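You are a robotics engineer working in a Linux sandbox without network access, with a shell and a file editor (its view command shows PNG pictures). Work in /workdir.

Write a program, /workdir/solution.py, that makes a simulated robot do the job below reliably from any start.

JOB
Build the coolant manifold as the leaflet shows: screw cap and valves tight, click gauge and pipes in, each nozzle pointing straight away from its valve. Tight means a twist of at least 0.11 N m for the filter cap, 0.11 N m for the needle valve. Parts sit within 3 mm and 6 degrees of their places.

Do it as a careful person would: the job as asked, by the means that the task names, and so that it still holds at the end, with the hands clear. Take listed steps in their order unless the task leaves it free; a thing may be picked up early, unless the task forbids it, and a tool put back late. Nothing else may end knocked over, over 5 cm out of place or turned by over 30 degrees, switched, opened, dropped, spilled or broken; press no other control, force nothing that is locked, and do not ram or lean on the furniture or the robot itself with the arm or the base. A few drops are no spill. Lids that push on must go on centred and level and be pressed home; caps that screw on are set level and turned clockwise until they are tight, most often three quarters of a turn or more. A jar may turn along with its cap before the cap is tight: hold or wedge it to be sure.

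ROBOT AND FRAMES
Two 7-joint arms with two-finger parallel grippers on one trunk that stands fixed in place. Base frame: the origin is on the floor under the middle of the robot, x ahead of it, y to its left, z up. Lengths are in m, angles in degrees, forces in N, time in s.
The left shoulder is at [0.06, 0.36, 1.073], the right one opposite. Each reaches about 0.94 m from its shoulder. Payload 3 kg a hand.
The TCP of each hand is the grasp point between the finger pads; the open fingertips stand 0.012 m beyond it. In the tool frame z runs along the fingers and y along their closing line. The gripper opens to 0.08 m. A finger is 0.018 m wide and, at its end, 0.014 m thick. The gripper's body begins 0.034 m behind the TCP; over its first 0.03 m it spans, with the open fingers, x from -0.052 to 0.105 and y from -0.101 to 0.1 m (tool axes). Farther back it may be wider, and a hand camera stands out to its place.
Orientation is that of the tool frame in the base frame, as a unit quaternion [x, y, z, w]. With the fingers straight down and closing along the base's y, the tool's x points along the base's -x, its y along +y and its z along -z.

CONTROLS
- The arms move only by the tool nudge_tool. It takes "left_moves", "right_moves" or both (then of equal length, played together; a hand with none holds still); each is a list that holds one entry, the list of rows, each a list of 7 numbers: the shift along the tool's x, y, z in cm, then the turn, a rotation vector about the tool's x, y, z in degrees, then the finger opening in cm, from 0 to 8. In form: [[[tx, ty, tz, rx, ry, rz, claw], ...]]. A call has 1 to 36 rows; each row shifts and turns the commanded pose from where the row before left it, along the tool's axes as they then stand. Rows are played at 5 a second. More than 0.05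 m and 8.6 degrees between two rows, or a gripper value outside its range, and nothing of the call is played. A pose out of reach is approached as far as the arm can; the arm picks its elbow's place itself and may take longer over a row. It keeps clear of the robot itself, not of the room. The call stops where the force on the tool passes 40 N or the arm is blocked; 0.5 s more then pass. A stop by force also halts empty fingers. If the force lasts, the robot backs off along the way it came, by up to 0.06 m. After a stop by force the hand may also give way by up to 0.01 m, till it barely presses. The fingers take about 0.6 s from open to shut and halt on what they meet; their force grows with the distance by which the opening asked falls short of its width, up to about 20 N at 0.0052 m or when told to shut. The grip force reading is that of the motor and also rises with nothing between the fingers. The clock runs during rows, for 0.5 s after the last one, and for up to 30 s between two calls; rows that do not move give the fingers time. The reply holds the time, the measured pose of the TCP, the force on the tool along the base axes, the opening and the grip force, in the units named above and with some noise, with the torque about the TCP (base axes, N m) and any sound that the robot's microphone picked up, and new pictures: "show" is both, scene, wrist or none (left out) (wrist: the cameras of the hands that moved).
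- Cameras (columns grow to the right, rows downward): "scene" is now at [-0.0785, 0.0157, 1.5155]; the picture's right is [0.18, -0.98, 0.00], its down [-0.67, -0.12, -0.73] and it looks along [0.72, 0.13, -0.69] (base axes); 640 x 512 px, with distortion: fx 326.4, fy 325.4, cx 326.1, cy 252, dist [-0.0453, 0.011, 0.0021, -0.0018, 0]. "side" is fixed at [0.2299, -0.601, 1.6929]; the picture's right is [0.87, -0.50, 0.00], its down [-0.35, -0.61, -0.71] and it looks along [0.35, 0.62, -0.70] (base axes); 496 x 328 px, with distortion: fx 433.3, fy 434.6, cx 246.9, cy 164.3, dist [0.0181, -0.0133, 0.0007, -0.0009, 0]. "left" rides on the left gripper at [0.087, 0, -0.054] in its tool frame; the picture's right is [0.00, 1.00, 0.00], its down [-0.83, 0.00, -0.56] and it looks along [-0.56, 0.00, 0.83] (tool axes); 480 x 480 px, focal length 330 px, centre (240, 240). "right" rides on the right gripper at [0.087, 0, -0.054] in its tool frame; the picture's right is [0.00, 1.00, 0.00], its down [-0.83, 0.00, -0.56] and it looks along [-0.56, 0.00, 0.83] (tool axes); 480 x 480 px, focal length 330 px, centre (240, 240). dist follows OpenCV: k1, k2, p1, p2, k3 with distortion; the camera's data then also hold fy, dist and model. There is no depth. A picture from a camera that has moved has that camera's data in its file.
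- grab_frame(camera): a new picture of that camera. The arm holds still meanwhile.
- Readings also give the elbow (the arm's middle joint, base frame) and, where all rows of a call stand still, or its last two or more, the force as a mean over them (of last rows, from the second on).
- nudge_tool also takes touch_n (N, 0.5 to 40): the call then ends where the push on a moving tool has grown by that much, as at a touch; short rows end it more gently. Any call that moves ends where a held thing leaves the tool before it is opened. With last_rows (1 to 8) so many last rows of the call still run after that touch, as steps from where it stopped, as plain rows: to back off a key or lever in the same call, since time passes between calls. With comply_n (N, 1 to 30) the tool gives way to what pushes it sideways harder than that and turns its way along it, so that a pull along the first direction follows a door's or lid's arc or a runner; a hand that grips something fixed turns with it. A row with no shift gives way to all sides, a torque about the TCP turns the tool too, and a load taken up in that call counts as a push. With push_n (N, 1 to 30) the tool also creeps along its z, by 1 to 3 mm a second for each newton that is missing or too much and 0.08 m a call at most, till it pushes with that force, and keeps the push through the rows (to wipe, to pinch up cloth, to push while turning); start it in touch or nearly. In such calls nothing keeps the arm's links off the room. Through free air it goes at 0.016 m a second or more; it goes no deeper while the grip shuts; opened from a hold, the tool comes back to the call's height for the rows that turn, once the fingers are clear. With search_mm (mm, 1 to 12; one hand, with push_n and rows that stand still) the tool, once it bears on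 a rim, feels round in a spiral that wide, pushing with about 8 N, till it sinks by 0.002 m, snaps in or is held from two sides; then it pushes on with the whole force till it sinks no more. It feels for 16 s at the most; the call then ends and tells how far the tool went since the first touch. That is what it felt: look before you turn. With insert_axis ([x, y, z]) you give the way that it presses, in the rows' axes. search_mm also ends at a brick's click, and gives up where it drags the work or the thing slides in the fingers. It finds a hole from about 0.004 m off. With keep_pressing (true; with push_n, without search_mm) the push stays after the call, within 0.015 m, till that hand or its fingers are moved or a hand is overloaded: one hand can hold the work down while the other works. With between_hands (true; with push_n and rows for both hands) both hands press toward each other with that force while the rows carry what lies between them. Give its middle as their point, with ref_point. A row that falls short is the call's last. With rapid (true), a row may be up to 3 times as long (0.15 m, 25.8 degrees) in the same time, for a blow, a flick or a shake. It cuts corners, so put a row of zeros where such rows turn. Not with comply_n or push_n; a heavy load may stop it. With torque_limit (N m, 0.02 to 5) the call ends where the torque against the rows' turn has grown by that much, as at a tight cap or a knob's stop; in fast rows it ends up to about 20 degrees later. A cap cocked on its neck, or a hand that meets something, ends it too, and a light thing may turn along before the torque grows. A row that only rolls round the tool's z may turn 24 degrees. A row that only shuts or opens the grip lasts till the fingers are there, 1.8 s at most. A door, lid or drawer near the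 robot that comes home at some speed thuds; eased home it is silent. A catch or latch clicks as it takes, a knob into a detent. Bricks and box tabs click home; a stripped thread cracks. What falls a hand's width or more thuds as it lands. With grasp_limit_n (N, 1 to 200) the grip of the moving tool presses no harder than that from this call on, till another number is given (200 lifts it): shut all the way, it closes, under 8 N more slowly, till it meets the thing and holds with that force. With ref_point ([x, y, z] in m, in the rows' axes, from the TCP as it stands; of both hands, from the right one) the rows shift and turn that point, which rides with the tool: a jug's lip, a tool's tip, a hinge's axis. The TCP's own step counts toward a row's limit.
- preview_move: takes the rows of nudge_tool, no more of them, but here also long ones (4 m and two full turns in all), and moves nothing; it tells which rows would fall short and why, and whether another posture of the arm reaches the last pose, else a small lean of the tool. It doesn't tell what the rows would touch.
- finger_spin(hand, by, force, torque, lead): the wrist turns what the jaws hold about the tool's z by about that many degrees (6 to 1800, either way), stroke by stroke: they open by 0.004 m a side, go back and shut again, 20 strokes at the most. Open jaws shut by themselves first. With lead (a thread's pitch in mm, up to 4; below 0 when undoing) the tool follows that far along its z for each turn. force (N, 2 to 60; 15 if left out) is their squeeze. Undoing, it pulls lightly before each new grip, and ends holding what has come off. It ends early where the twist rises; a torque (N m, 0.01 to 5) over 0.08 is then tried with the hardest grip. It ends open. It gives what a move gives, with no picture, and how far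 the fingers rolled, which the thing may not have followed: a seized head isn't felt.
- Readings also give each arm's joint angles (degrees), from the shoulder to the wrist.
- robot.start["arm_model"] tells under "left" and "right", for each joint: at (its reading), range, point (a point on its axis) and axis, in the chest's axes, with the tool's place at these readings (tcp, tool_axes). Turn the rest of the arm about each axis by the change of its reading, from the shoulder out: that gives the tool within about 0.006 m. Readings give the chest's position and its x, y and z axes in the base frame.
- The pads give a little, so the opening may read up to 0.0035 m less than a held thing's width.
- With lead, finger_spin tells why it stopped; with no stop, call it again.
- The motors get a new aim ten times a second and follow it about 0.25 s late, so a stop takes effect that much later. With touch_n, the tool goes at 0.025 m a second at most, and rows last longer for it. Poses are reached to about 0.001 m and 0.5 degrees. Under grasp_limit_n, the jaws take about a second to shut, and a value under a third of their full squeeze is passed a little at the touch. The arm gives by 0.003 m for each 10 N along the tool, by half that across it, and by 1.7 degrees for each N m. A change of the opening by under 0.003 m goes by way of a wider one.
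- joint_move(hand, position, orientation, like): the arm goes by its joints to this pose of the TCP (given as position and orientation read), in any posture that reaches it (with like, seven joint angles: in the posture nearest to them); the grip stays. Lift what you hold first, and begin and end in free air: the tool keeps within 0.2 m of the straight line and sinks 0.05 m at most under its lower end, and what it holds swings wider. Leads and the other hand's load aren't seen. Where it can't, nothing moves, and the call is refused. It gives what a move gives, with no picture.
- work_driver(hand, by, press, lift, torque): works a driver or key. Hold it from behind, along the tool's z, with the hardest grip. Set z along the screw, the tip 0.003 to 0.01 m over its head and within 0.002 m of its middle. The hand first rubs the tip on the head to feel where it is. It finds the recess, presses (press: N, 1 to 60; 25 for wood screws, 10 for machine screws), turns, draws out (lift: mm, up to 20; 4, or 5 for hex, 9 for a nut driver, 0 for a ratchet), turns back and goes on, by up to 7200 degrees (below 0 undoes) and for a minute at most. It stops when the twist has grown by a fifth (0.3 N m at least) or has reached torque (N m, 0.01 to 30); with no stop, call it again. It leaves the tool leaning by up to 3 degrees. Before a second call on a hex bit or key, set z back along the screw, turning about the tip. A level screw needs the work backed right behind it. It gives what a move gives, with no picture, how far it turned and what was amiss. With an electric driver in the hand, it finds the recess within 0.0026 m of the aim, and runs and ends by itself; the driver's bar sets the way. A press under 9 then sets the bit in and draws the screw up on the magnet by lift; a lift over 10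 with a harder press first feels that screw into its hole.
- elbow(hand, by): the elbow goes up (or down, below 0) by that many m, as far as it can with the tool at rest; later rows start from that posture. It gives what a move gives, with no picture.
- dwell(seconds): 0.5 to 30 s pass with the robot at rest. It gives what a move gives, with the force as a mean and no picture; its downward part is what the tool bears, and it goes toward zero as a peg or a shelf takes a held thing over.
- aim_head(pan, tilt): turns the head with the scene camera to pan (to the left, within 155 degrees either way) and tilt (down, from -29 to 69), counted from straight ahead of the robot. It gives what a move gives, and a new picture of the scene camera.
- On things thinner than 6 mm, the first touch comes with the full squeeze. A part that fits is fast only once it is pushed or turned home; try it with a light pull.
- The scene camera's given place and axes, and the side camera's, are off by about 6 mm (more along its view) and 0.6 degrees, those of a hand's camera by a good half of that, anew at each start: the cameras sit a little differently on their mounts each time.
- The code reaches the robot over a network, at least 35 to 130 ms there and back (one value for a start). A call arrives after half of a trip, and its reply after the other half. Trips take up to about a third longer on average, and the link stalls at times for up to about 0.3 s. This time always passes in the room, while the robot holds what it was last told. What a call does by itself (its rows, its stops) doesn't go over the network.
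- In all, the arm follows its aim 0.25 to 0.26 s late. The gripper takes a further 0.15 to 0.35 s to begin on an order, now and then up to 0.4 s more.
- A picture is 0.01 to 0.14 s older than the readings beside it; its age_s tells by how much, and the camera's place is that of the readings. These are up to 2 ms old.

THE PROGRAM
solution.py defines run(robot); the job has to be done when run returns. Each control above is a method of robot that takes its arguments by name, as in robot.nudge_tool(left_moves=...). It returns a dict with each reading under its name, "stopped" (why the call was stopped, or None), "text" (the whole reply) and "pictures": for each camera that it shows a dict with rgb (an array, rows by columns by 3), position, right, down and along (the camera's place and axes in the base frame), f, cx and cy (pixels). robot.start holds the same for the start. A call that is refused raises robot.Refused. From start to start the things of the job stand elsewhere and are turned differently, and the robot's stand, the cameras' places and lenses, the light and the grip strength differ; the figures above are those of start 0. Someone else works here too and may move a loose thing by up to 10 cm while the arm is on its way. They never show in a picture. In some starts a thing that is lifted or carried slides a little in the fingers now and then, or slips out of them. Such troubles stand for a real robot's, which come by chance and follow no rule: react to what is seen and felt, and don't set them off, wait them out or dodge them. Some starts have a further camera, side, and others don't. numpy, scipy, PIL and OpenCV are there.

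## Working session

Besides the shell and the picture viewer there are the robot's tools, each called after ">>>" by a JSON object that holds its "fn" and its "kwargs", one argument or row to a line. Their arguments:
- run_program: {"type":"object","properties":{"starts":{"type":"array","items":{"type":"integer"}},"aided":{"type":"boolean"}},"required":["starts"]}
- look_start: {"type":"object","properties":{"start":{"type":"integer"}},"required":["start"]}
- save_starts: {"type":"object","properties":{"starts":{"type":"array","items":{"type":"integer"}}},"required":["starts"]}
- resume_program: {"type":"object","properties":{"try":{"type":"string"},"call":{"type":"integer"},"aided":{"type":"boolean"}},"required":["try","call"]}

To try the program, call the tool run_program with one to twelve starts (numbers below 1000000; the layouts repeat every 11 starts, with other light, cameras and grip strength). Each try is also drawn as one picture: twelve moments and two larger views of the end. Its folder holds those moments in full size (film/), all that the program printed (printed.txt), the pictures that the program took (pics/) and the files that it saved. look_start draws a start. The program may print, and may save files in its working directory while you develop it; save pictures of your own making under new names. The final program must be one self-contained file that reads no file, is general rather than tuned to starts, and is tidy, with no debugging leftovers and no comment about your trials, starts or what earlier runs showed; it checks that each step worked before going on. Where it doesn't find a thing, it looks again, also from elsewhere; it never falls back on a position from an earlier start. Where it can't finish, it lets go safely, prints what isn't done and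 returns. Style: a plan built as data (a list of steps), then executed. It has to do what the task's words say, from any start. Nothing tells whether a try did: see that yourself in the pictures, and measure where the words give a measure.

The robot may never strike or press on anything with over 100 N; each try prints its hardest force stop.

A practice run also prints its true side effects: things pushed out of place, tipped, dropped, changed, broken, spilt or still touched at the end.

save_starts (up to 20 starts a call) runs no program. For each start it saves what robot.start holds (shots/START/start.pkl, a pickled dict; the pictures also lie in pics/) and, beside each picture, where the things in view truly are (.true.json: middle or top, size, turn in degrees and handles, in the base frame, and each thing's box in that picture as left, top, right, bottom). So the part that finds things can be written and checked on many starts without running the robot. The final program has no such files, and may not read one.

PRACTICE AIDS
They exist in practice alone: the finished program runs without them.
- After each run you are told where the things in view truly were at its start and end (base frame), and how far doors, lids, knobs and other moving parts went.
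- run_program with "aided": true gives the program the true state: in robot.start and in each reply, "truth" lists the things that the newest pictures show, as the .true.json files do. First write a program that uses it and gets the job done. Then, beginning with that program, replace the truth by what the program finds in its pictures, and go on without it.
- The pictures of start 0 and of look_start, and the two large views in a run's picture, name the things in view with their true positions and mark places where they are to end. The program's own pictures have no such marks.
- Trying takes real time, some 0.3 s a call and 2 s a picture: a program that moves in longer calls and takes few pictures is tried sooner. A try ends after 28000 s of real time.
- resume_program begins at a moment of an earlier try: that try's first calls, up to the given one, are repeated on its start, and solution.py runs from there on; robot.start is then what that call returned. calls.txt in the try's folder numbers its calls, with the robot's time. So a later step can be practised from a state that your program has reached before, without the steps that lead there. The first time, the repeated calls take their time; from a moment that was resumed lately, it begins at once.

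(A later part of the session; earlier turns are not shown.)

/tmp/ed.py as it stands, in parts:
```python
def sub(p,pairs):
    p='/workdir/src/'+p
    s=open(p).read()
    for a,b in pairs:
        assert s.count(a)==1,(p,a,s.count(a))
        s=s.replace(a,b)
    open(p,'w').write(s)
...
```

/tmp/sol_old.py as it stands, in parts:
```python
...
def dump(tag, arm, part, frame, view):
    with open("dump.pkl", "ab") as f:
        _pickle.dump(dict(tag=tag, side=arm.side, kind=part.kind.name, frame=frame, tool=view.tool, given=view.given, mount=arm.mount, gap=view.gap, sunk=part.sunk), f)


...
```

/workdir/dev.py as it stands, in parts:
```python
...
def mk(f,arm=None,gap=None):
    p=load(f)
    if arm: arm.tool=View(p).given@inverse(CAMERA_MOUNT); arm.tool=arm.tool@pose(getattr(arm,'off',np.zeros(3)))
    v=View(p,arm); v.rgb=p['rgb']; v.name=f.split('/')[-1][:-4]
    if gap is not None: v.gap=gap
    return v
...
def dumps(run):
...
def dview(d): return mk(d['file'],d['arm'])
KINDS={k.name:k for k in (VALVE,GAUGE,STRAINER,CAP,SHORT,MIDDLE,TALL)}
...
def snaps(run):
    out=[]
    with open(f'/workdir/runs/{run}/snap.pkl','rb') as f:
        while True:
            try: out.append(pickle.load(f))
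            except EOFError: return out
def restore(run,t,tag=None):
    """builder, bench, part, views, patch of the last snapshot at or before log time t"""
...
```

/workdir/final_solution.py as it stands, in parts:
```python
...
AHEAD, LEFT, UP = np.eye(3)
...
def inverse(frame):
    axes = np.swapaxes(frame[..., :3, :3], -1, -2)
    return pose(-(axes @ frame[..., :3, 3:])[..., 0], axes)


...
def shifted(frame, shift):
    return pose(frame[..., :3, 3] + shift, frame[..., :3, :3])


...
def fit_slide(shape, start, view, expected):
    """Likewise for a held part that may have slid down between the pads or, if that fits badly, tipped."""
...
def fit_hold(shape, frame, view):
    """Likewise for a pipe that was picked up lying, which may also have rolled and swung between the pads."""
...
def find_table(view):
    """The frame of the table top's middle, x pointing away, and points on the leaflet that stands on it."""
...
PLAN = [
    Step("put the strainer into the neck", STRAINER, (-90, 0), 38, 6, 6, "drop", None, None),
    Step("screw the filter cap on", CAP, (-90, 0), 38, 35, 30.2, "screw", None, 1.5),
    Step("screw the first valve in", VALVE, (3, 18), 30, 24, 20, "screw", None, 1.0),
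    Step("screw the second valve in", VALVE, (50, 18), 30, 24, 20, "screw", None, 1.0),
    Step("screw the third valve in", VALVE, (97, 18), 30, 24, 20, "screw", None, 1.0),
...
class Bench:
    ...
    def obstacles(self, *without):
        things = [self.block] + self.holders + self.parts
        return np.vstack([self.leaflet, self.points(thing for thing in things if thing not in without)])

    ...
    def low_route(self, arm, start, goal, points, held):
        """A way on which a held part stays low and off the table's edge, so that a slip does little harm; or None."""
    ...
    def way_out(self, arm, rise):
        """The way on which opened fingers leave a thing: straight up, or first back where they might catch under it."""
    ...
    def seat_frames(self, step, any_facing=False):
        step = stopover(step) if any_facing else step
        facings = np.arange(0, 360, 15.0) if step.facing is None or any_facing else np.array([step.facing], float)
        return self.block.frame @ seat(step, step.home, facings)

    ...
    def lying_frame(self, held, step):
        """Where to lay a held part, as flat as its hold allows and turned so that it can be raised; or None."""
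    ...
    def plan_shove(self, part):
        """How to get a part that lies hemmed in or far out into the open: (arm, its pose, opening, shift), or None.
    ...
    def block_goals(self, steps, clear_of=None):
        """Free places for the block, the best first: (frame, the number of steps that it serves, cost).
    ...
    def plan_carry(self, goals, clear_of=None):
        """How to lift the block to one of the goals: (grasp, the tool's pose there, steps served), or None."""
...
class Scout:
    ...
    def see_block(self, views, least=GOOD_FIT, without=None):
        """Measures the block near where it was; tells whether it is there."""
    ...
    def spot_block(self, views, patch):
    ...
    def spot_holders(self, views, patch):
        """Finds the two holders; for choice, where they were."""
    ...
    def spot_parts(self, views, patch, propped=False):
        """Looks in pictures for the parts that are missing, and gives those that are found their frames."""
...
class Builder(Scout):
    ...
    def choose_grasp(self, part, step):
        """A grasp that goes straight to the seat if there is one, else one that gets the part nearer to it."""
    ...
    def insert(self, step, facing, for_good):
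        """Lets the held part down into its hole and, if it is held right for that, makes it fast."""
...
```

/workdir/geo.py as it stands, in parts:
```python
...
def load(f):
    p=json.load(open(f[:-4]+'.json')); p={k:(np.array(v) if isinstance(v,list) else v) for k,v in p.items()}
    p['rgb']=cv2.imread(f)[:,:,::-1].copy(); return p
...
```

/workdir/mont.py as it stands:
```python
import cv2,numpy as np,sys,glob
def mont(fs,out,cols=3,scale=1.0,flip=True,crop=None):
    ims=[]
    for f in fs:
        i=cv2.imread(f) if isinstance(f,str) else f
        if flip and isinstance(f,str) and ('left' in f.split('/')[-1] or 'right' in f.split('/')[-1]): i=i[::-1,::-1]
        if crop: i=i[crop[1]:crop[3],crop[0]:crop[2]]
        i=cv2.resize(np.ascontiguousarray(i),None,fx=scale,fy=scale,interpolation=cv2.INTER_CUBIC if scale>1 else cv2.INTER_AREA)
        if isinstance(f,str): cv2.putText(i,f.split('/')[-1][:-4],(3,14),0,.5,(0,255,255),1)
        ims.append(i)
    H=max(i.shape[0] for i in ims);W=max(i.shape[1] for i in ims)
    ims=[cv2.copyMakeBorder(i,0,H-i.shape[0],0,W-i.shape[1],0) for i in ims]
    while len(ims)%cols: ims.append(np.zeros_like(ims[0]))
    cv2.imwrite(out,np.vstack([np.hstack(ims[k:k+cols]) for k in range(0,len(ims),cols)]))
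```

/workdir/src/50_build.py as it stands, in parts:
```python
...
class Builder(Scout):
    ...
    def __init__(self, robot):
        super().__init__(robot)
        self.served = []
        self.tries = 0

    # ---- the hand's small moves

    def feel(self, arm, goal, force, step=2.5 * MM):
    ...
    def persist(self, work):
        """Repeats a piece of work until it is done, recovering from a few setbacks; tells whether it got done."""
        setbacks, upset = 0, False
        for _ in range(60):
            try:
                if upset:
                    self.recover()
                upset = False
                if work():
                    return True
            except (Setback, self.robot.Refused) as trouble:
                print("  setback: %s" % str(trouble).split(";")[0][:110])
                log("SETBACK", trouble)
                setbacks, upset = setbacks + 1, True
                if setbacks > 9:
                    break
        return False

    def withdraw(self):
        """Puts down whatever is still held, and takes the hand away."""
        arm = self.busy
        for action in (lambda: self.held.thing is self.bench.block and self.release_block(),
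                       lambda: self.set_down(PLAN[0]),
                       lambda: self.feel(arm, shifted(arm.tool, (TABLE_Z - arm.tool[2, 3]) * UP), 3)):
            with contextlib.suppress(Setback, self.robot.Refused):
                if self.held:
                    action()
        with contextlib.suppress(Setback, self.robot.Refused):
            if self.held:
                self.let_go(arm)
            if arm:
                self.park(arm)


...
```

```bash
cd /workdir; cat src/40_scout.py; grep -n "    def \|^def \|^class " src/30_bench.py src/20_view.py
```

```text
# ---------------------------------------------------------------- moving about and looking

GOOD_FIT = 0.42


class Scout:
    """Takes the hands about the table, and keeps the bench's picture of it true."""

    def __init__(self, robot):
        self.robot = robot
        self.arms = [Arm(robot, side) for side in ("left", "right")]
        self.pan = float(robot.start["head pan, tilt"][0])
        self.tilts = itertools.cycle((40, 44, 36))
        self.bench = None
        self.busy = None
        self.held = None
        self.sightings = {arm: [] for arm in self.arms}

    def park(self, arm):
        side = 1 if arm.side == "left" else -1
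        bearing = self.pan + 55 * side
        if arm is self.busy:
            self.travel(arm, arm.aloft(arm.tool, 0.62))
        place = (arm.model.shoulder + 0.60 * toward(bearing)) * [1, 1, 0] + 1.12 * UP
        arm.swing_to(pose(place, hand_axes(bearing - 45 * side)))
        self.busy = None

    def go(self, arm, goal):
        """Takes a hand, and what it holds, to a pose, with the elbow up. The other hand makes room."""
        if self.busy is not arm:
            if self.busy:
                self.park(self.busy)
            self.busy = arm
            arm.swing_to(arm.aloft(goal, 0.62))
        for last in (False, True):
            if arm.twist(goal) > 90:
                log("twisted", arm.joints.round())
                self.travel(arm, arm.aloft(goal, 0.52))
                arm.swing_to(arm.aloft(goal, 0.62))
            try:
                self.travel(arm, goal)
                if arm.twist(goal) <= 90:
                    break
            except Setback as trouble:
                if last or "out of reach" not in str(trouble):
                    raise
                arm.raise_elbow()
        if arm.twist(goal) > 20:
            log("elbow", arm.joints.round(), arm.reply["t"])
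            arm.raise_elbow()

    def travel(self, arm, goal, without=()):
        """Goes by a clear way; where none shows, by one high above everything."""
        points = self.bench.obstacles(*without, self.held and self.held.thing)
        with_part = self.held and self.held.thing is not self.bench.block
        way = (with_part and self.bench.low_route(arm, arm.tool, goal, points, self.held)
               or self.bench.route(arm, arm.tool, goal, max(arm.width, arm.opening), points, self.held))
        log("go", arm.side, goal, way and [int(w[2, 3] * 1000) for w in way[::1 + len(way) // 8]], way and len(way))
        guard = {"touch_n": 15} if self.held and not with_part else {}
        way = way or [raised(arm.tool, 0.96), arm.aloft(goal, 0.55), raised(goal, 0.96), goal]
        arm.move(*way, step=0.02 if self.held else 0.035, **guard)
        log("   go joints", *arm.joints.round().astype(int), "|", *arm.model.solve(arm.tool[None])[0][0].round().astype(int))

    def look_at(self, target, distance, count=1, arm=None, **wishes):
        """Pictures of a place from different sides, by the given hand or the one that has it easiest."""
        calibrated = [other for other in self.arms if self.sightings[other]]
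        arms = [self.held.arm] if self.held else [arm] if arm else calibrated or self.arms
        options = [(self.bench.viewpoints(arm, target, distance, count, self.held, **wishes), arm) for arm in arms]
        poses, arm = min(options, key=lambda o: sum(cost - 50 for cost, _ in o[0]) + 0.7 * (o[1] is not self.busy))
        views = []
        for _, tool in sorted(poses, key=lambda p: arm.model.roll(split_axes(p[1])[1], target)):
            if not self.held:
                arm.opening = OPEN
            with falling_short():
                self.go(arm, tool)
            views.append(arm.look())
            if self.held:
                self.see_held(views[-1])
        return views

    def see_held(self, view):
        """Measures whether the held part has slid between the pads, and notes what it hides."""
        held, start = self.held, view.tool @ self.held.frame
        bent = held.thing.kind.bent
        loosely, expected = bent and not held.sure, (0.8 * held.quality + 0.1) * bent
        frame, quality = fit_hold(held.shape, start, view) if loosely else fit_slide(held.shape, start, view, expected)
        log("held", quality, held.quality, ((frame - start)[:3, 3] @ pad_axes(view.tool) / MM).round(1), angle_between(frame[:3, 2], start[:3, 2]))
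        dump("held", held.arm, held.thing, held.frame, view)
        if quality < GOOD_FIT or (not loosely and np.linalg.norm((frame - start)[:3, 3]) < 1.2 * MM):
            frame = start
        if held.thing.kind is GAUGE and held.sure:
            frame = read_dial(frame, [view])
        self.held = held._replace(frame=inverse(view.tool) @ frame)
        view.hide(held.thing.kind.shape.placed(frame))

    def see_foot(self, view):
        """How far the hand has to shift because the foot of a pipe that was taken standing hangs off its place."""
        if not (self.held.thing.kind.bent and self.held.sure):
            return np.zeros(3)
        start, axes = view.tool @ self.held.frame, pad_axes(view.tool)
        view.hidden = None
        starts = [shifted(start, axes @ (along, across, 0) * MM) for along in range(-8, 9, 2) for across in (-1, 1)]
        fits = [fit_shape(PIPE_FOOT, frame, [view], [2, 2, 0, 0, 0, 0], (2, 1, 0.7), axes) for frame in starts]
        frame, quality = max(fits, key=lambda fit: fit[1] - 15 * np.linalg.norm((fit[0] - start)[:3, 3]))
        log("foot", quality, ((frame - start)[:3, 3] @ axes / MM).round(1))
        return (start - frame)[:3, 3] * [1, 1, 0] * (quality > 0.3)

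    def sweep(self, aside=0.0, distance=0.40):
        """Pictures of all the front of the table."""
        facing = heading(self.bench.table[:3, 0]) + aside
        return [view for y in np.linspace(0.48, -0.48, 6) for view in self.look_at(
            carry(self.bench.table, [-0.13, y, 0.03]), distance, off_plumb=22.0, facing=facing)]

    @property
    def front(self):
        return Patch(self.bench.table @ pose(-0.11 * AHEAD), (0.24, 0.6))

    def calibrate(self, arm, distance):
        """Works out from the block's holes how the hand's camera really sits."""
        bench = self.bench
        views = self.look_at(bench.block.middle, distance, 3, arm)
        seen = list(filter(None, (sight_block(bench.block_shape(), bench.block.frame, view) for view in views)))
        log("calibrate", arm.side, len(views), len(seen))
        if len(seen) > 1:
            mount, miss = fit_mount(self.sightings[arm] + [(bench.block.frame, seen)])
            if miss > 0.8:
                raise Setback("the pictures of the block don't agree")
            arm.mount = mount
            self.sightings[arm].append((bench.block.frame, seen))
        if len(views) > 1 and not (self.sightings[arm] and self.see_block(views)):
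            raise Setback("the block is not where it was")

    def survey(self):
        """Finds the table and everything on it."""
        for arm in sorted(self.arms, key=lambda arm: arm is not self.busy):
            self.park(arm)
        scene = View(self.robot.aim_head(pan=self.pan, tilt=next(self.tilts))["pictures"]["scene"])
        scene.hide(self.arms[0].shape() + self.arms[1].shape())
        bench = self.bench = Bench(self.arms, *find_table(scene))
        views = self.sweep()
        if not self.spot_block(views, self.front):
            self.find_block()
        for arm in self.arms[::-1]:
            for _ in range(3):
                try:
                    self.calibrate(arm, 0.25)
                    break
                except Setback:
                    self.find_block()
        bench.arms = [arm for arm in self.arms if self.sightings[arm]]
        for aside in (50, -50, None):
            self.spot_holders(views, self.front)
            self.spot_pipes()
            self.spot_parts(views, self.front)
            if aside is None or (len(bench.holders) == 2 and all(part.frame is not None for part in bench.parts)):
                break
            views = self.sweep(aside, 0.34)
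        bench.unknown = 0.045
        return True

    def see_block(self, views, least=GOOD_FIT, without=None):
        """Measures the block near where it was; tells whether it is there."""
        bench = self.bench
        shape = bench.block_shape(without)
        frame, quality = fit_shape(shape, bench.block.frame, views, [2, 2, 0, 0, 0, 0.7], (2, 1, 1))
        if quality < 0.8:
            wide = fit_shape(shape, bench.block.frame, views, [10, 10, 0, 0, 0, 3], (8, 5, 3, 2, 1, 1))
            frame, quality = wide if wide[1] > quality + 0.03 else (frame, quality)
        if quality > max(least, GOOD_FIT):
            frame = fit_shape(shape, frame, views, [1, 1, 0, 0, 0, 0.4], (1.5, 1, 0.7), flat=True)[0]
            log("block", quality, frame, bench.block.frame)
            bench.set_block(frame)
        else: log("noblock", quality)
        return quality > least

    def spot_block(self, views, patch):
        bench = self.bench
        known = bench.block.frame is not None
        found = find_plates(BLOCK, bench.block_shape() if known else sum(HOLES.values(), BLOCK.shape), views, patch)
        if found and found[0][1] > 0.5:
            bench.set_block(found[0][0])
            return True
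        return False

    def find_block(self):
        """Looks for the block round where it was, then all over the table."""
        block = self.bench.block
        if block.frame is not None:
            views = self.look_at(block.middle, 0.32, 1, off_plumb=20.0)
            if self.see_block(views, 0.6) or self.spot_block(views, Patch(block.frame, (0.3, 0.3))):
                return
        for aside in (40, -40):
            if self.spot_block(self.sweep(aside), self.front):
                return
        raise Setback("the block is not to be found")

    def spot_holders(self, views, patch):
        """Finds the two holders; for choice, where they were."""
        bench = self.bench
        hits = [(quality, Thing(plate, frame)) for plate in (VALVE_HOLDER, PIPE_HOLDER)
                for frame, quality in find_plates(plate, plate.shape, views, patch)]
        for old in bench.holders:
            close = near_views(views, old.middle)
            frame, quality = fit_shape(old.kind.shape, old.frame, close, [2, 2, 0, 0, 0, 1], (2, 1, 1))
            hits.append((quality + 0.12, Thing(old.kind, frame)))
        found = []
        for quality, new in sorted(hits, key=lambda hit: -hit[0]):
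            old = [holder for holder in bench.holders if holder.kind is new.kind]
            others = [plate for plate in [bench.block] + bench.holders if plate not in old]
            apart = box_gap(new.frame[None], new.kind.box * [0.8, 0.7, 2], bench.points(others))[0] > 0
            near = all(np.linalg.norm(holder.middle - new.middle) < 0.15 for holder in old)
            if quality > 0.62 and new.kind not in found and apart and near:
                found.append(new.kind)
                bench.holders = others[1:] + [new]

    def spot_pipes(self):
        """Looks which pipes stand in their holder. One that doesn't show keeps its place as an obstacle."""
        pipes = [part for part in self.bench.parts
                 if part.kind.bent and not part.step and (part.frame is None or part.sunk)]
        for holder in self.bench.holders:
            if holder.kind is PIPE_HOLDER and any(pipe.frame is None for pipe in pipes):
                views = self.look_at(holder.middle + 0.05 * UP, 0.30, 2, off_plumb=45.0)
                frame, quality = fit_shape(PIPE_HOLDER.shape, holder.frame, views,
                                           [10, 10, 0, 0, 0, 4], (12, 8, 5, 3, 2, 1))
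                holder.frame = frame if quality > 0.62 else holder.frame
                fits = find_pipes([pipe.kind for pipe in pipes], holder.frame, views)
                for pipe, (frame, quality) in zip(pipes, fits):
                    log(pipe.kind.name, quality, frame, pipe.frame)
                    if quality > GOOD_FIT:
                        pipe.frame, pipe.sunk = frame, 20 * MM

    def spot_parts(self, views, patch, propped=False):
        """Looks in pictures for the parts that are missing, and gives those that are found their frames."""
        bench, hits = self.bench, []
        wanted = [part for part in bench.parts if part.frame is None]
        is_free = bench.vacancy(wanted)
        for view in views if propped and wanted else ():
            view.hide(bench.other_parts(*wanted))
        for kind in {part.kind: None for part in wanted}:
            hits += [(quality, frame, kind) for frame, quality in find_parts(kind, views, patch, is_free)]
            if propped:
                hits += [(quality - 0.12, frame, kind) for frame, quality in find_propped(kind, views, patch, is_free)]
        for quality, frame, kind in sorted(hits, key=lambda hit: -hit[0]):
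            part = next((part for part in wanted if part.kind is kind), None)
            middle = carry(frame, PIPE_FOOT.ends[1].mean(0) if kind.bent else kind.points.mean(0))
            if part and quality > GOOD_FIT and bench.vacancy(wanted)(middle) and not bench.buried(kind, frame):
                log(kind.name, quality, frame, part.frame)
                part.frame = frame = right_way_round(kind, frame, near_views(views, middle))
                part.sunk = max(0.0, bench.floor(frame[:3, 3], 0.0) + TABLE_Z - frame[2, 3] - 1 * MM) * part.upright
                wanted.remove(part)

    def see_part(self, part, views):
        """Measures a part near where it was; tells whether it is there."""
        kind, starts = part.kind, [part.frame]
        for view in () if part.upright else views:
            view.hide(self.bench.other_parts(part))
        if len(views) < 2:
            freedom = [5, 5, 0, 0, 0, 0 if part.upright and not kind.bent else 8]
        elif part.upright and not part.sunk:
            freedom = [5, 5, 0, 0, 0, 0]
        elif part.upright:
            freedom = [5, 5, 0.5, 0.5, 0.5, 8]
        else:
            freedom = [5, 5, 1.5, 3, 3, 8]
            starts += [part.frame @ pose(axes=turn(UP, roll)) for roll in (-15, 15, -30, 30, -45, 45) if kind.bent]
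        frame, quality = max((fit_shape(kind.shape.above(part.sunk), start, views, freedom, reaches, pivot=kind.grip)
                              for start in starts for reaches in ((6, 4, 2, 1, 1), (2, 1, 1))), key=lambda fit: fit[1])
        log(kind.name, quality, frame, part.frame)
        if quality > GOOD_FIT:
            dial_shows = kind is GAUGE and part.upright
            part.frame = read_dial(frame, views, 0.5) if dial_shows else right_way_round(kind, frame, views)
        return quality > GOOD_FIT

    def find_part(self, part):
        """Looks for a part round where it was, then all over the table."""
        searches = [lambda aside=aside: (self.sweep(aside, 0.36), self.front) for aside in (0, 50, -50)]
        if part.frame is not None:
            place = part.middle * [1, 1, 0] + (TABLE_Z + 0.02) * UP
            searches.insert(0, lambda: (self.look_at(place, 0.28, 3, off_plumb=30.0), Patch(pose(place), (0.22, 0.22))))
        part.step, part.fast = None, False
        for search in searches:
            views, patch = search()
            snap("find", self, part, views, patch)
            part.frame = None
            if not self.see_block(views) and any(view.sees(self.bench.block.middle) for view in views):
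                self.spot_block(views, patch)
            self.spot_holders(views, patch)
            self.spot_pipes()
            self.spot_parts(views, patch, True)
            if part.frame is not None:
                return
        raise Setback("the %s is not to be found" % part.kind.name)


src/30_bench.py:21:def box_gap(frames, box, points):
src/30_bench.py:35:def box_lift(frames, box, points, margin):
src/30_bench.py:48:def lowest(frames, box):
src/30_bench.py:55:def hand_boxes(opening):
src/30_bench.py:60:def hand_gap(tools, opening, points, arm=None):
src/30_bench.py:76:def clearance(arm, tools, opening, points, held=None, level=0.0):
src/30_bench.py:85:def lean_of(tools):
src/30_bench.py:89:def pad_axes(tool):
src/30_bench.py:94:def between_pads(frame, kind):
src/30_bench.py:104:def axes_across(line, on_ends):
src/30_bench.py:117:def raising_hold(kind):
src/30_bench.py:124:class Thing:
src/30_bench.py:127:    def __init__(self, kind, frame=None, sunk=0.0):
src/30_bench.py:131:    def upright(self):
src/30_bench.py:135:    def middle(self):
src/30_bench.py:139:class Bench:
src/30_bench.py:142:    def __init__(self, arms, table, leaflet):
src/30_bench.py:150:    def mounted(self):
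src/30_bench.py:153:    def set_block(self, frame):
src/30_bench.py:158:    def block_shape(self, without=None):
src/30_bench.py:168:    def points(things):
src/30_bench.py:172:    def other_parts(self, *without):
src/30_bench.py:177:    def obstacles(self, *without):
src/30_bench.py:181:    def table_margin(self, points):
src/30_bench.py:185:    def block_margin(self, frames):
src/30_bench.py:188:    def floor(self, place, reach):
src/30_bench.py:194:    def vacancy(self, without):
src/30_bench.py:200:        def is_free(place):
src/30_bench.py:206:    def buried(self, kind, frame):
src/30_bench.py:211:    def route(self, arm, start, goal, opening, points, held=None, highest=0.3):
src/30_bench.py:213:        def room(tools):
src/30_bench.py:216:        def clear(tools):
src/30_bench.py:241:    def low_route(self, arm, start, goal, points, held):
src/30_bench.py:247:        def leg(a, b):
src/30_bench.py:273:    def way_out(self, arm, rise):
src/30_bench.py:284:    def rate(self, arm, tools, opening, points, rise, gap_needed=2.5 * MM):
src/30_bench.py:295:    def viewpoints(self, arm, target, distance, count, held, off_plumb=32.0, facing=None, unlike=None):
src/30_bench.py:319:    def above_floor(self, tools, opening, grip):
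src/30_bench.py:325:    def holds(self, part, points, spare, twists):
src/30_bench.py:355:    def grasps(self, part, without=(), spare=False):
src/30_bench.py:383:    def put_costs(self, arm, part, in_hand, width, frames):
src/30_bench.py:389:    def seat_frames(self, step, any_facing=False):
src/30_bench.py:394:    def transfer(self, part, grasps, frames):
src/30_bench.py:412:    def misturn(self, frames, step):
src/30_bench.py:416:    def part_turn(self, part, grasps, step):
src/30_bench.py:422:    def bare_places(self, part, step, arms, bringer=None):
src/30_bench.py:439:    def standing_frames(self, part, step, bringer=None):
src/30_bench.py:444:    def raising_arms(self, part, step, bringer):
src/30_bench.py:452:    def lying_frame(self, held, step):
src/30_bench.py:475:    def plan_shove(self, part):
src/30_bench.py:512:    def pipe_costs(self, frames, step, grasps, tall):
src/30_bench.py:532:    def round_costs(self, holes, grasps, tall):
src/30_bench.py:540:    def block_costs(self, frames, steps):
src/30_bench.py:566:    def block_goals(self, steps, clear_of=None):
src/30_bench.py:591:    def block_grasps(self, frame, spots, tilts=(0,), costs=None):
src/30_bench.py:606:    def plan_carry(self, goals, clear_of=None):
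src/30_bench.py:632:    def plan_pull(self):
src/30_bench.py:655:def reach_cost(arm, places):
src/20_view.py:3:class View:
src/20_view.py:6:    def __init__(self, picture, arm=None):
src/20_view.py:26:    def camera(self):
src/20_view.py:29:    def project(self, points, camera=None):
src/20_view.py:42:    def rays(self, pixels):
src/20_view.py:46:    def hide(self, shape):
src/20_view.py:52:    def sees(self, points):
src/20_view.py:67:def sample(image, pixels):
src/20_view.py:76:def blend(views, colour, points):
src/20_view.py:87:def match_edges(shape, frame, view, reach, flat=False):
src/20_view.py:120:def fit_shape(shape, frame, views, freedom, reaches=(4, 2, 1), axes=np.eye(3), pivot=(0, 0, 0), flat=False):
src/20_view.py:130:    def moved(guess):
src/20_view.py:136:    def misses(guess):
src/20_view.py:160:def fit_slide(shape, start, view, expected):
src/20_view.py:164:    def best(slides, tips, freedom, reaches):
src/20_view.py:178:def fit_hold(shape, frame, view):
src/20_view.py:194:class Patch:
src/20_view.py:197:    def __init__(self, frame, halves, cell=2.5 * MM):
src/20_view.py:202:    def at(self, height):
src/20_view.py:205:    def contrast(self, image, halves, band, yaw=None):
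src/20_view.py:217:    def peaks(self, score, apart, count, least):
src/20_view.py:221:    def rectangles(self, image, size, band, yaws, count):
src/20_view.py:231:def find_table(view):
src/20_view.py:257:def near_views(views, place, count=3):
src/20_view.py:262:def find_plates(plate, shape, views, patch):
src/20_view.py:274:def colour_match(shape, frames, views):
src/20_view.py:281:def best_turned(shape, frames, views):
src/20_view.py:285:def likely_places(shape, key, views, patch, levels, is_free, count=6):
src/20_view.py:295:def find_parts(part, views, patch, is_free):
src/20_view.py:315:def find_propped(part, views, patch, is_free):
src/20_view.py:332:def cap_evidence(frame, view):
src/20_view.py:346:def strainer_shows(frame, views):
src/20_view.py:352:def right_way_round(part, frame, views):
src/20_view.py:363:def fit_standing(kind, sunk, frame, views, yaws, freedom):
src/20_view.py:370:def find_pipes(kinds, holder, views):
src/20_view.py:380:def sight_block(shape, frame, view):
src/20_view.py:389:def fit_mount(groups):
src/20_view.py:391:    def mount(guess):
src/20_view.py:394:    def misses(guess):
src/20_view.py:406:def read_dial(frame, views, least=0.82):
```

```bash
cd /workdir; cat > /tmp/e3.py <<'E'
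exec(open('/workdir/ed.py').read())
sub('50_build.py',[
("""        self.served = []
        self.tries = 0

    # ---- the hand's""","""        self.served = []
        self.tries = 0
        self.troubles = (Setback, robot.Refused, ValueError, IndexError)  # the last two: a fit with too little to go on

    # ---- the hand's"""),
("except (Setback, self.robot.Refused) as trouble:","except self.troubles as trouble:"),
("""            with contextlib.suppress(Setback, self.robot.Refused):
                if self.held:
                    action()""","""            with contextlib.suppress(*self.troubles):
                if self.held:
                    action()"""),
("""        with contextlib.suppress(Setback, self.robot.Refused):
            if self.held:
                self.let_go""","""        with contextlib.suppress(*self.troubles):
            if self.held:
                self.let_go"""),
])
E
cat ed.py; python /tmp/e3.py; sh build.sh; python final.py v; sed -n 505,661p src/30_bench.py
```

```text
def sub(p,pairs):
    p='/workdir/src/'+p
    s=open(p).read()
    for a,b in pairs:
        assert s.count(a)==1,(p,a,s.count(a))
        s=s.replace(a,b)
    open(p,'w').write(s)
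def cut(p,a,b,new):
    p='/workdir/src/'+p
    s=open(p).read(); i=s.index(a); j=s.index(b,i+1) if b else len(s); open(p,'w').write(s[:i]+new+s[j:])
2400 lines; 0 over 120

            for share in (0.25, 0.5, 0.75, 1):
                live = np.isfinite(cost)
                cost[live] += self.rate(arm, shifted(tools[live], share * 0.06 * way), opening, points, 0.0) / 4
            plans.append((cost.min() + bother, arm, tools[cost.argmin()], opening, 0.06 * way))
        plan = min(plans, key=lambda plan: plan[0], default=[np.inf])
        return plan[1:] if np.isfinite(plan[0]) else None

    def pipe_costs(self, frames, step, grasps, tall):
        """For frames of the block: the cost of bringing a pipe to its hole from the best of the grasps."""
        others = np.vstack([carry(seat(s, s.home), s.part.points) for s in PLAN[:PLAN.index(step)]] + [BLOCK.points])
        distinct = {(grasp.arm, *grasp.frame.ravel().round(2)): grasp for grasp in grasps[::-1]}
        grasps = sorted(distinct.values(), key=lambda grasp: grasp.cost)
        sure = grasps[0].sure
        seats = [seat(step, step.home)] if sure else seat(stopover(step), step.rest + 6, np.arange(0, 360, 30.0))
        tools = np.array([frame @ inverse(grasp.frame) for grasp in grasps for frame in seats])
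        fits = (hand_gap(tools, step.part.width + 7 * MM, others) > 3 * MM) & (lean_of(tools) < MOST_LEAN)
        fits &= lowest(shifted(tools, TABLE_Z * UP), HAND) > 0
        cost = np.full(len(frames), np.inf)
        for which in np.flatnonzero(fits)[:6 if sure else None]:
            there, grasp = frames @ tools[which], grasps[which // len(seats)]
            own = grasp.arm.model.strain(there)
            fine = np.isfinite(own)
            own[fine] += grasp.arm.model.strain(shifted(there[fine], 0.05 * UP))
            own[fine] += np.where(hand_gap(there[fine], 0.02, tall, grasp.arm) > 0.025, 0, np.inf)
            cost = np.minimum(cost, 0.6 * own + grasp.cost - grasps[0].cost)
        return cost

    def round_costs(self, holes, grasps, tall):
        """Likewise for places of a round part's hole."""
        extras = [min([5.0 if grasps else 0.0] + [grasp.cost - grasps[0].cost for grasp in grasps if grasp.arm is arm])
                  for arm in self.arms]
        cost = np.min([reach_cost(arm, holes) + extra for arm, extra in zip(self.arms, extras)], 0)
        room = box_gap(pose(holes), PLUMB, tall)
        return cost + np.where(room > 0.115, ramp(room, 0.15, 0.115), np.inf)

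    def block_costs(self, frames, steps):
        """For frames of the block: the cost of each of the steps to come, infinite where it can't be done."""
        loose = [part for part in self.parts if not part.step and part.frame is not None]
        gone, costs = [self.block, *self.mounted()], []
        points = self.obstacles(*gone)
        tall = points[points[:, 2] > TABLE_Z + 0.07][::3]
        for step in steps:
            kind = step.part
            part = next((part for part in loose if part.kind is kind), None)
            loose = [other for other in loose if other is not part]
            grasps = self.grasps(part, gone) if part else []
            if kind.bent:
                if not (grasps and grasps[0].sure):
                    far = [bool(part and np.isinf(reach_cost(arm, part.middle))) for arm in self.arms]
                    grasps = [Grasp(4.0 * detour, arm, None, raising_hold(kind), None, None, False)
                              for arm, detour in zip(self.arms, far)]
                live = np.isfinite(sum(costs, np.zeros(len(frames))))
                cost = np.full(len(frames), np.inf)
                cost[live] = self.pipe_costs(frames[live], step, grasps, tall)
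                gone.append(part)
            else:
                cost = self.round_costs(carry(frames, seat(step, 0)[:3, 3]), grasps, tall)
            beside = carry(frames, seat(step, 0)[:3, 3] - 0.05 * LEFT * kind.bent)
            costs.append(cost + (0.3 + 0.5 * kind.bent) * ramp(self.table_margin(beside), 0.12, 0.03))
        return np.array(costs).T

    def block_goals(self, steps, clear_of=None):
        """Free places for the block, the best first: (frame, the number of steps that it serves, cost).

        Its own place is among them, and comes cheaper by the trouble of a move.
        """
        spots = Patch(self.table @ pose(-0.15 * AHEAD), (0.15, 0.55), 0.025).places.reshape(-1, 3)
        spots = spots[np.isfinite(np.min([reach_cost(arm, spots) for arm in self.arms], 0))]
        index, yaw = combinations(np.arange(len(spots)), heading(self.table[:3, 0]) + np.arange(0, 360, 15))
        frames = pose(spots[index.astype(int)], turn(UP, yaw))
        edge = self.block_margin(frames)
        frames, edge = frames[edge > 0.012], edge[edge > 0.012]
        points = self.obstacles(self.block, *self.mounted()) * [1, 1, 0] + TABLE_Z * UP
        room = box_gap(frames, BLOCK.box, np.unique((points * 2).round(2) / 2, axis=0))
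        trouble = (MOVE_COST + 7 * ramp(room, 0.05, 0.01) ** 2 + 4 * ramp(edge, 0.06, 0.005) ** 2
                   + 4 * np.linalg.norm(frames[:, :3, 3] - self.block.frame[:3, 3], axis=1)
                   + angle_between(frames[:, :3, 0], self.block.frame[:3, 0]) / 180)
        frames = np.concatenate([self.block.frame[None], frames[room > 0.016]])
        left = np.arange(len(steps))[::-1]
        total = np.cumsum(self.block_costs(frames, steps), 1) + (left > 0) * (MOVE_COST + 2 + 0.6 * left)
        total += np.append(0, trouble[room > 0.016])[:, None]
        if clear_of:
            total += 30 * ramp(box_gap(frames, BLOCK.box, self.points([clear_of])), 0.12, 0.02)[:, None]
        order = [i for i in np.argsort(total.min(1)) if np.isfinite(total[i].min())]
        return [(frames[i] if i else self.block.frame, total[i].argmin() + 1, total[i].min()) for i in order]

    def block_grasps(self, frame, spots, tilts=(0,), costs=None):
        """Grasps across the block at a frame: the tool poses on it, and each arm's costs added to those given."""
        x, z, yaw, lean, tilt = combinations(spots, (19, 27), (0, 180), (0, -12, 12, -22, 22, -32, 32, -42, 42), tilts)
        tools = pose(np.c_[x, 0 * x, z] * MM, turn(AHEAD, tilt) @ hand_axes(yaw, lean))
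        points = np.vstack([self.obstacles(self.block, *self.mounted())]
                           + [carry(frame @ inverse(self.block.frame) @ p.frame, p.kind.points) for p in self.mounted()]
                           + [carry(frame, BLOCK.points)])
        base = (lean / 40) ** 2 + (tilt / 8) ** 2 + (z - 19) / 20
        base += abs(x - BLOCK_BALANCE) / (40 if len(tilts) > 1 else 6)
        costs = base + (np.zeros((len(self.arms), 1)) if costs is None else costs)
        for arm, cost in zip(self.arms, costs):
            live = np.isfinite(cost)
            cost[live] += self.rate(arm, frame @ tools[live], OPEN, points, 0.06)
        return tools, costs

    def plan_carry(self, goals, clear_of=None):
        """How to lift the block to one of the goals: (grasp, the tool's pose there, steps served), or None."""
        spots = BLOCK_BALANCE + np.array([0, 7, 12] if self.mounted() else [0])
        tools, here = self.block_grasps(self.block.frame, spots)
        points = self.obstacles(self.block, *self.mounted(), clear_of)
        best, plan, routed = np.inf, None, [self.block.frame]
        for frame, served, cost in goals[:250]:
            if len(routed) > 40 or cost + np.min(here) >= best - 0.3:
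                break
            if any(np.abs(frame - other)[:3].dot([0.1, 0.1, 0, 1]).max() < 0.04 for other in routed):
                continue
            costs = cost + self.block_grasps(frame, spots, costs=here)[1]
            routed += [frame] * int(costs.min() < best)
            for arm, own in zip(self.arms, costs):
                if own.min() < best:
                    tool = tools[own.argmin()]
                    start, goal = (shifted(place @ tool, BLOCK_LIFT * UP) for place in (self.block.frame, frame))
                    held = Held(arm, self.block, inverse(tool))
                    highest = min(0.3, (best - own.min()) / RISE_COST)
                    way = self.route(arm, start, goal, BLOCK.size[1], points, held, highest)
                    if way:
                        best = own.min() + RISE_COST * (max(point[2, 3] for point in way) - goal[2, 3])
                        grasp = Grasp(best, arm, self.block.frame @ tool, held.frame, BLOCK.size[1], OPEN, True)
                        plan = grasp, frame @ tool, served
        return plan

    def plan_pull(self):
        """How to draw a block that is too far for lifting nearer: (grasp, the tool's pose then), or None."""
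        tools, costs = self.block_grasps(self.block.frame, np.arange(-100, 101, 20), (0, -8, 8, -14, 14))
        points = self.obstacles(self.block, *self.mounted())
        best = (0.01, None)
        for arm, cost in zip(self.arms, costs):
            easiest = np.argsort(cost)[:min(8, np.isfinite(cost).sum())]
            inward = arm.model.bearing(self.block.frame[:3, 3]) + 180
            for index, aside in itertools.product(easiest, (0, -25, 25, -50, 50)):
                tool = self.block.frame @ tools[index]
                shifts = toward(inward + aside) * np.arange(0, 0.091, 0.01)[:, None]
                frames, hands = shifted(self.block.frame, shifts), shifted(tool, shifts)
                room = box_gap(frames, BLOCK.box, points)
                clear = (room > min(0.015, room[0] - 1 * MM)) & (hand_gap(hands, 0.07, points, arm) > 4 * MM)
                clear &= np.isfinite(arm.model.strain(hands)) & (self.block_margin(frames) > 0.04)
                last = max(0, np.cumprod(clear).sum() - 1)
                gain = np.linalg.norm(shifts[last]) * math.cos(math.radians(aside)) / (1 + cost[index] / 10)
                if gain > best[0]:
                    grasp = Grasp(cost[index], arm, tool, inverse(tools[index]), BLOCK.size[1], OPEN, False)
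                    best = (gain, (grasp, hands[last]))
        return best[1]


def reach_cost(arm, places):
    """The cost of working at places with the fingers straight down."""
    distance = np.linalg.norm((places - arm.model.shoulder)[..., :2], axis=-1)
    cost = 1.5 * ramp(distance, 0.68, 0.765) ** 2 + ramp(distance, 0.5, 0.36)
    return np.where((distance > 0.36) & (distance < 0.765), cost, np.inf)
```

```bash
cd /workdir; cat > /tmp/eq.py <<'E'
import sys,importlib.util,pickle,time
which=sys.argv[1]
spec=importlib.util.spec_from_file_location('sol',{'old':'/tmp/sol_old.py','new':'/workdir/final_solution.py'}[which]); m=importlib.util.module_from_spec(spec); sys.modules['sol']=m; spec.loader.exec_module(m)
m.log=m.dump=m.snap=lambda *a,**k:None
sys.path.insert(0,'/workdir')
from dev import *
def flat(x):
    if x is None: return [-7.]
    if isinstance(x,Arm): return [float(x.side=='left')]
    if isinstance(x,(list,tuple)): return [v for y in x for v in flat(y)]
    return list(np.nan_to_num(np.asarray(x,float),posinf=1e6).ravel())
R={}
def rec(k,f):
    t=time.time()
    try: R[k]=flat(f())
    except Exception as e: R[k]=repr(e); print(k,repr(e))
def go(run,tags,every):
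    S=[d for d in snaps(run) if d['tag'] in tags][::every]
    for d in S:
        B,b,p,V,patch=restore(run,d['t'],d['tag']); k=(run,d['t'],d['tag'])
        n=len([q for q in b.parts if q.step in PLAN and q.fast]); step=PLAN[min(n,8)]
        if d['tag']=='take':
            rec(k+('choose',),lambda:B.choose_grasp(p,step))
            if not p.upright: rec(k+('shove',),lambda:b.plan_shove(p))
        if d['tag']=='put':
            h=B.held; F=b.seat_frames(step,True)
            rec(k+('low',),lambda:b.low_route(h.arm,h.arm.tool,shifted(F[0]@inverse(h.frame),.05*UP),b.obstacles(p),h))
            rec(k+('out',),lambda:b.way_out(h.arm,.045))
            if not h.sure: rec(k+('lying',),lambda:b.lying_frame(h,step))
        if d['tag']=='find':
            p.frame=None
            rec(k+('spot',),lambda:(B.see_block(V),B.spot_block(V,patch),B.spot_holders(V,patch),B.spot_parts(V,patch,True),p.frame,b.block.frame,[h.frame for h in b.holders]))
    if 'take' in tags:
      for d in [d for d in snaps(run) if d['tag']=='take'][:7:6]:
        B,b,p,V,patch=restore(run,d['t'],'take'); n=len([q for q in b.parts if q.step in PLAN and q.fast])
        G=b.block_goals(PLAN[n:]); rec((run,d['t'],'goals'),lambda:G[:50]); rec((run,d['t'],'carry'),lambda:b.plan_carry(G[1:])); rec((run,d['t'],'pull'),b.plan_pull)
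go('025_start113',('take','put','find'),1)
go('025_start114',('find',),1)
go('025_start109',('take','put'),3)
go('022_start95',('take','put'),5)
for d in [d for d in dumps('/workdir/runs/025_start113') if d['tag']=='held'][::2]:
    v=dview(d); kd=KINDS[d['kind']]
    rec(('slide',d['file']),lambda:(fit_slide(kd.shape,v.tool@d['frame'],v,.99),fit_hold(kd.shape,v.tool@d['frame'],v) if kd.bent else None))
f=sorted(glob.glob('/workdir/runs/025_start113/pics/*scene.png'))[-1]; rec(('table',),lambda:find_table(mk(f)))
pickle.dump(R,open(f'/tmp/eq_{which}.pkl','wb'))
E
export OMP_NUM_THREADS=1; cd /tmp; (time python /tmp/eq.py old) > /tmp/eq_old.txt 2>&1 & cd /tmp; (time python /tmp/eq.py new) > /tmp/eq_new.txt 2>&1; wait; cat /tmp/eq_old.txt /tmp/eq_new.txt
python - <<'E'
import pickle,numpy as np
a,b=(pickle.load(open(f'/tmp/eq_{w}.pkl','rb')) for w in('old','new'))
print(len(a),len(b))
for k in a:
    x,y=a[k],b.get(k)
    if isinstance(x,str) or isinstance(y,str) or len(x)!=len(y): print(k,'DIFF',str(x)[:80],str(y)[:80])
    elif len(x) and np.abs(np.array(x)-y).max()>1e-6: print(k,np.abs(np.array(x)-y).max())
E
```

```text
real	1m30.338s
user	1m29.336s
sys	0m0.244s

real	1m33.243s
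user	1m32.322s
sys	0m0.279s
90 90
```

```bash
cd /workdir; grep -n "\b\(log\|dump\|snap\)(" src/[1-5]*.py | grep -v ":\s*\(log\|dump\|snap\)(" ; echo ---; grep -n "#" final_solution.py; echo; python -m pyflakes final_solution.py 2>&1 | head; python -m pycodestyle --max-line-length=120 final_solution.py 2>&1 | head; grep -n "open(\|pickle\|truth\|print(" final_solution.py
```

```text
src/20_view.py:16:        logs = np.log(cv2.GaussianBlur(np.asarray(picture["rgb"]).astype(np.float32), (0, 0), 0.6) + 12)
---
37:# ---------------------------------------------------------------- geometry
125:# ---------------------------------------------------------------- the arms
320:# ---------------------------------------------------------------- what the things look like
493:DIAL_GREEN, DIAL_RED = 64.0, -25.0  # the middles of the arcs on the gauge's scale
494:BLOCK_BALANCE = -2.0  # where the block balances, in mm along it
504:# ---------------------------------------------------------------- pictures
588:# ---------------------------------------------------------------- fitting a shape to the edges in pictures
695:# ---------------------------------------------------------------- finding things
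921:# ---------------------------------------------------------------- the leaflet's steps
923:# hole: its place on the block. rim: the height above the table at which a part that is off centre catches.
924:# rest, home: the height of the part's foot when it is let down and when it is fast (all in mm).
925:# facing: where the part's x has to point on the block. lead: the thread's pitch in mm.
939:TWIST = 0.14  # N m
957:# ---------------------------------------------------------------- what is where, and where a hand can go
965:SLIDE = PART_LIFT + 4 * MM  # how much lower than it was taken a part may come to hang
970:# frame: the thing's frame on the tool once the pads have shut.
971:# sure: the grasp tells how the part is turned about its axis, so that the part can be made fast from it.
973:# frame: the held thing's frame on the tool. shape, quality: what the camera saw of it when it was taken.
1617:# ---------------------------------------------------------------- moving about and looking
1897:# ---------------------------------------------------------------- building
1899:# The spots at which a foot is tried for its hole, in mm along the pads and across them.
1911:        self.troubles = (Setback, robot.Refused, ValueError, IndexError)  # the last two: a fit with too little to go on
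1913:    # ---- the hand's small moves
1955:    # ---- the block
2002:    # ---- the parts

python3.13: No module named pyflakes
python3.13: No module named pycodestyle
2304:            print("Not right: the %s has clicked in %.0f degrees askew" % (part.kind.name, abs(heading(off[:3, 0]))))
2369:                print("  setback: %s" % str(trouble).split(";")[0][:110])
2399:        print("Not done: " + "; ".join(step.title for step in to_do))
```

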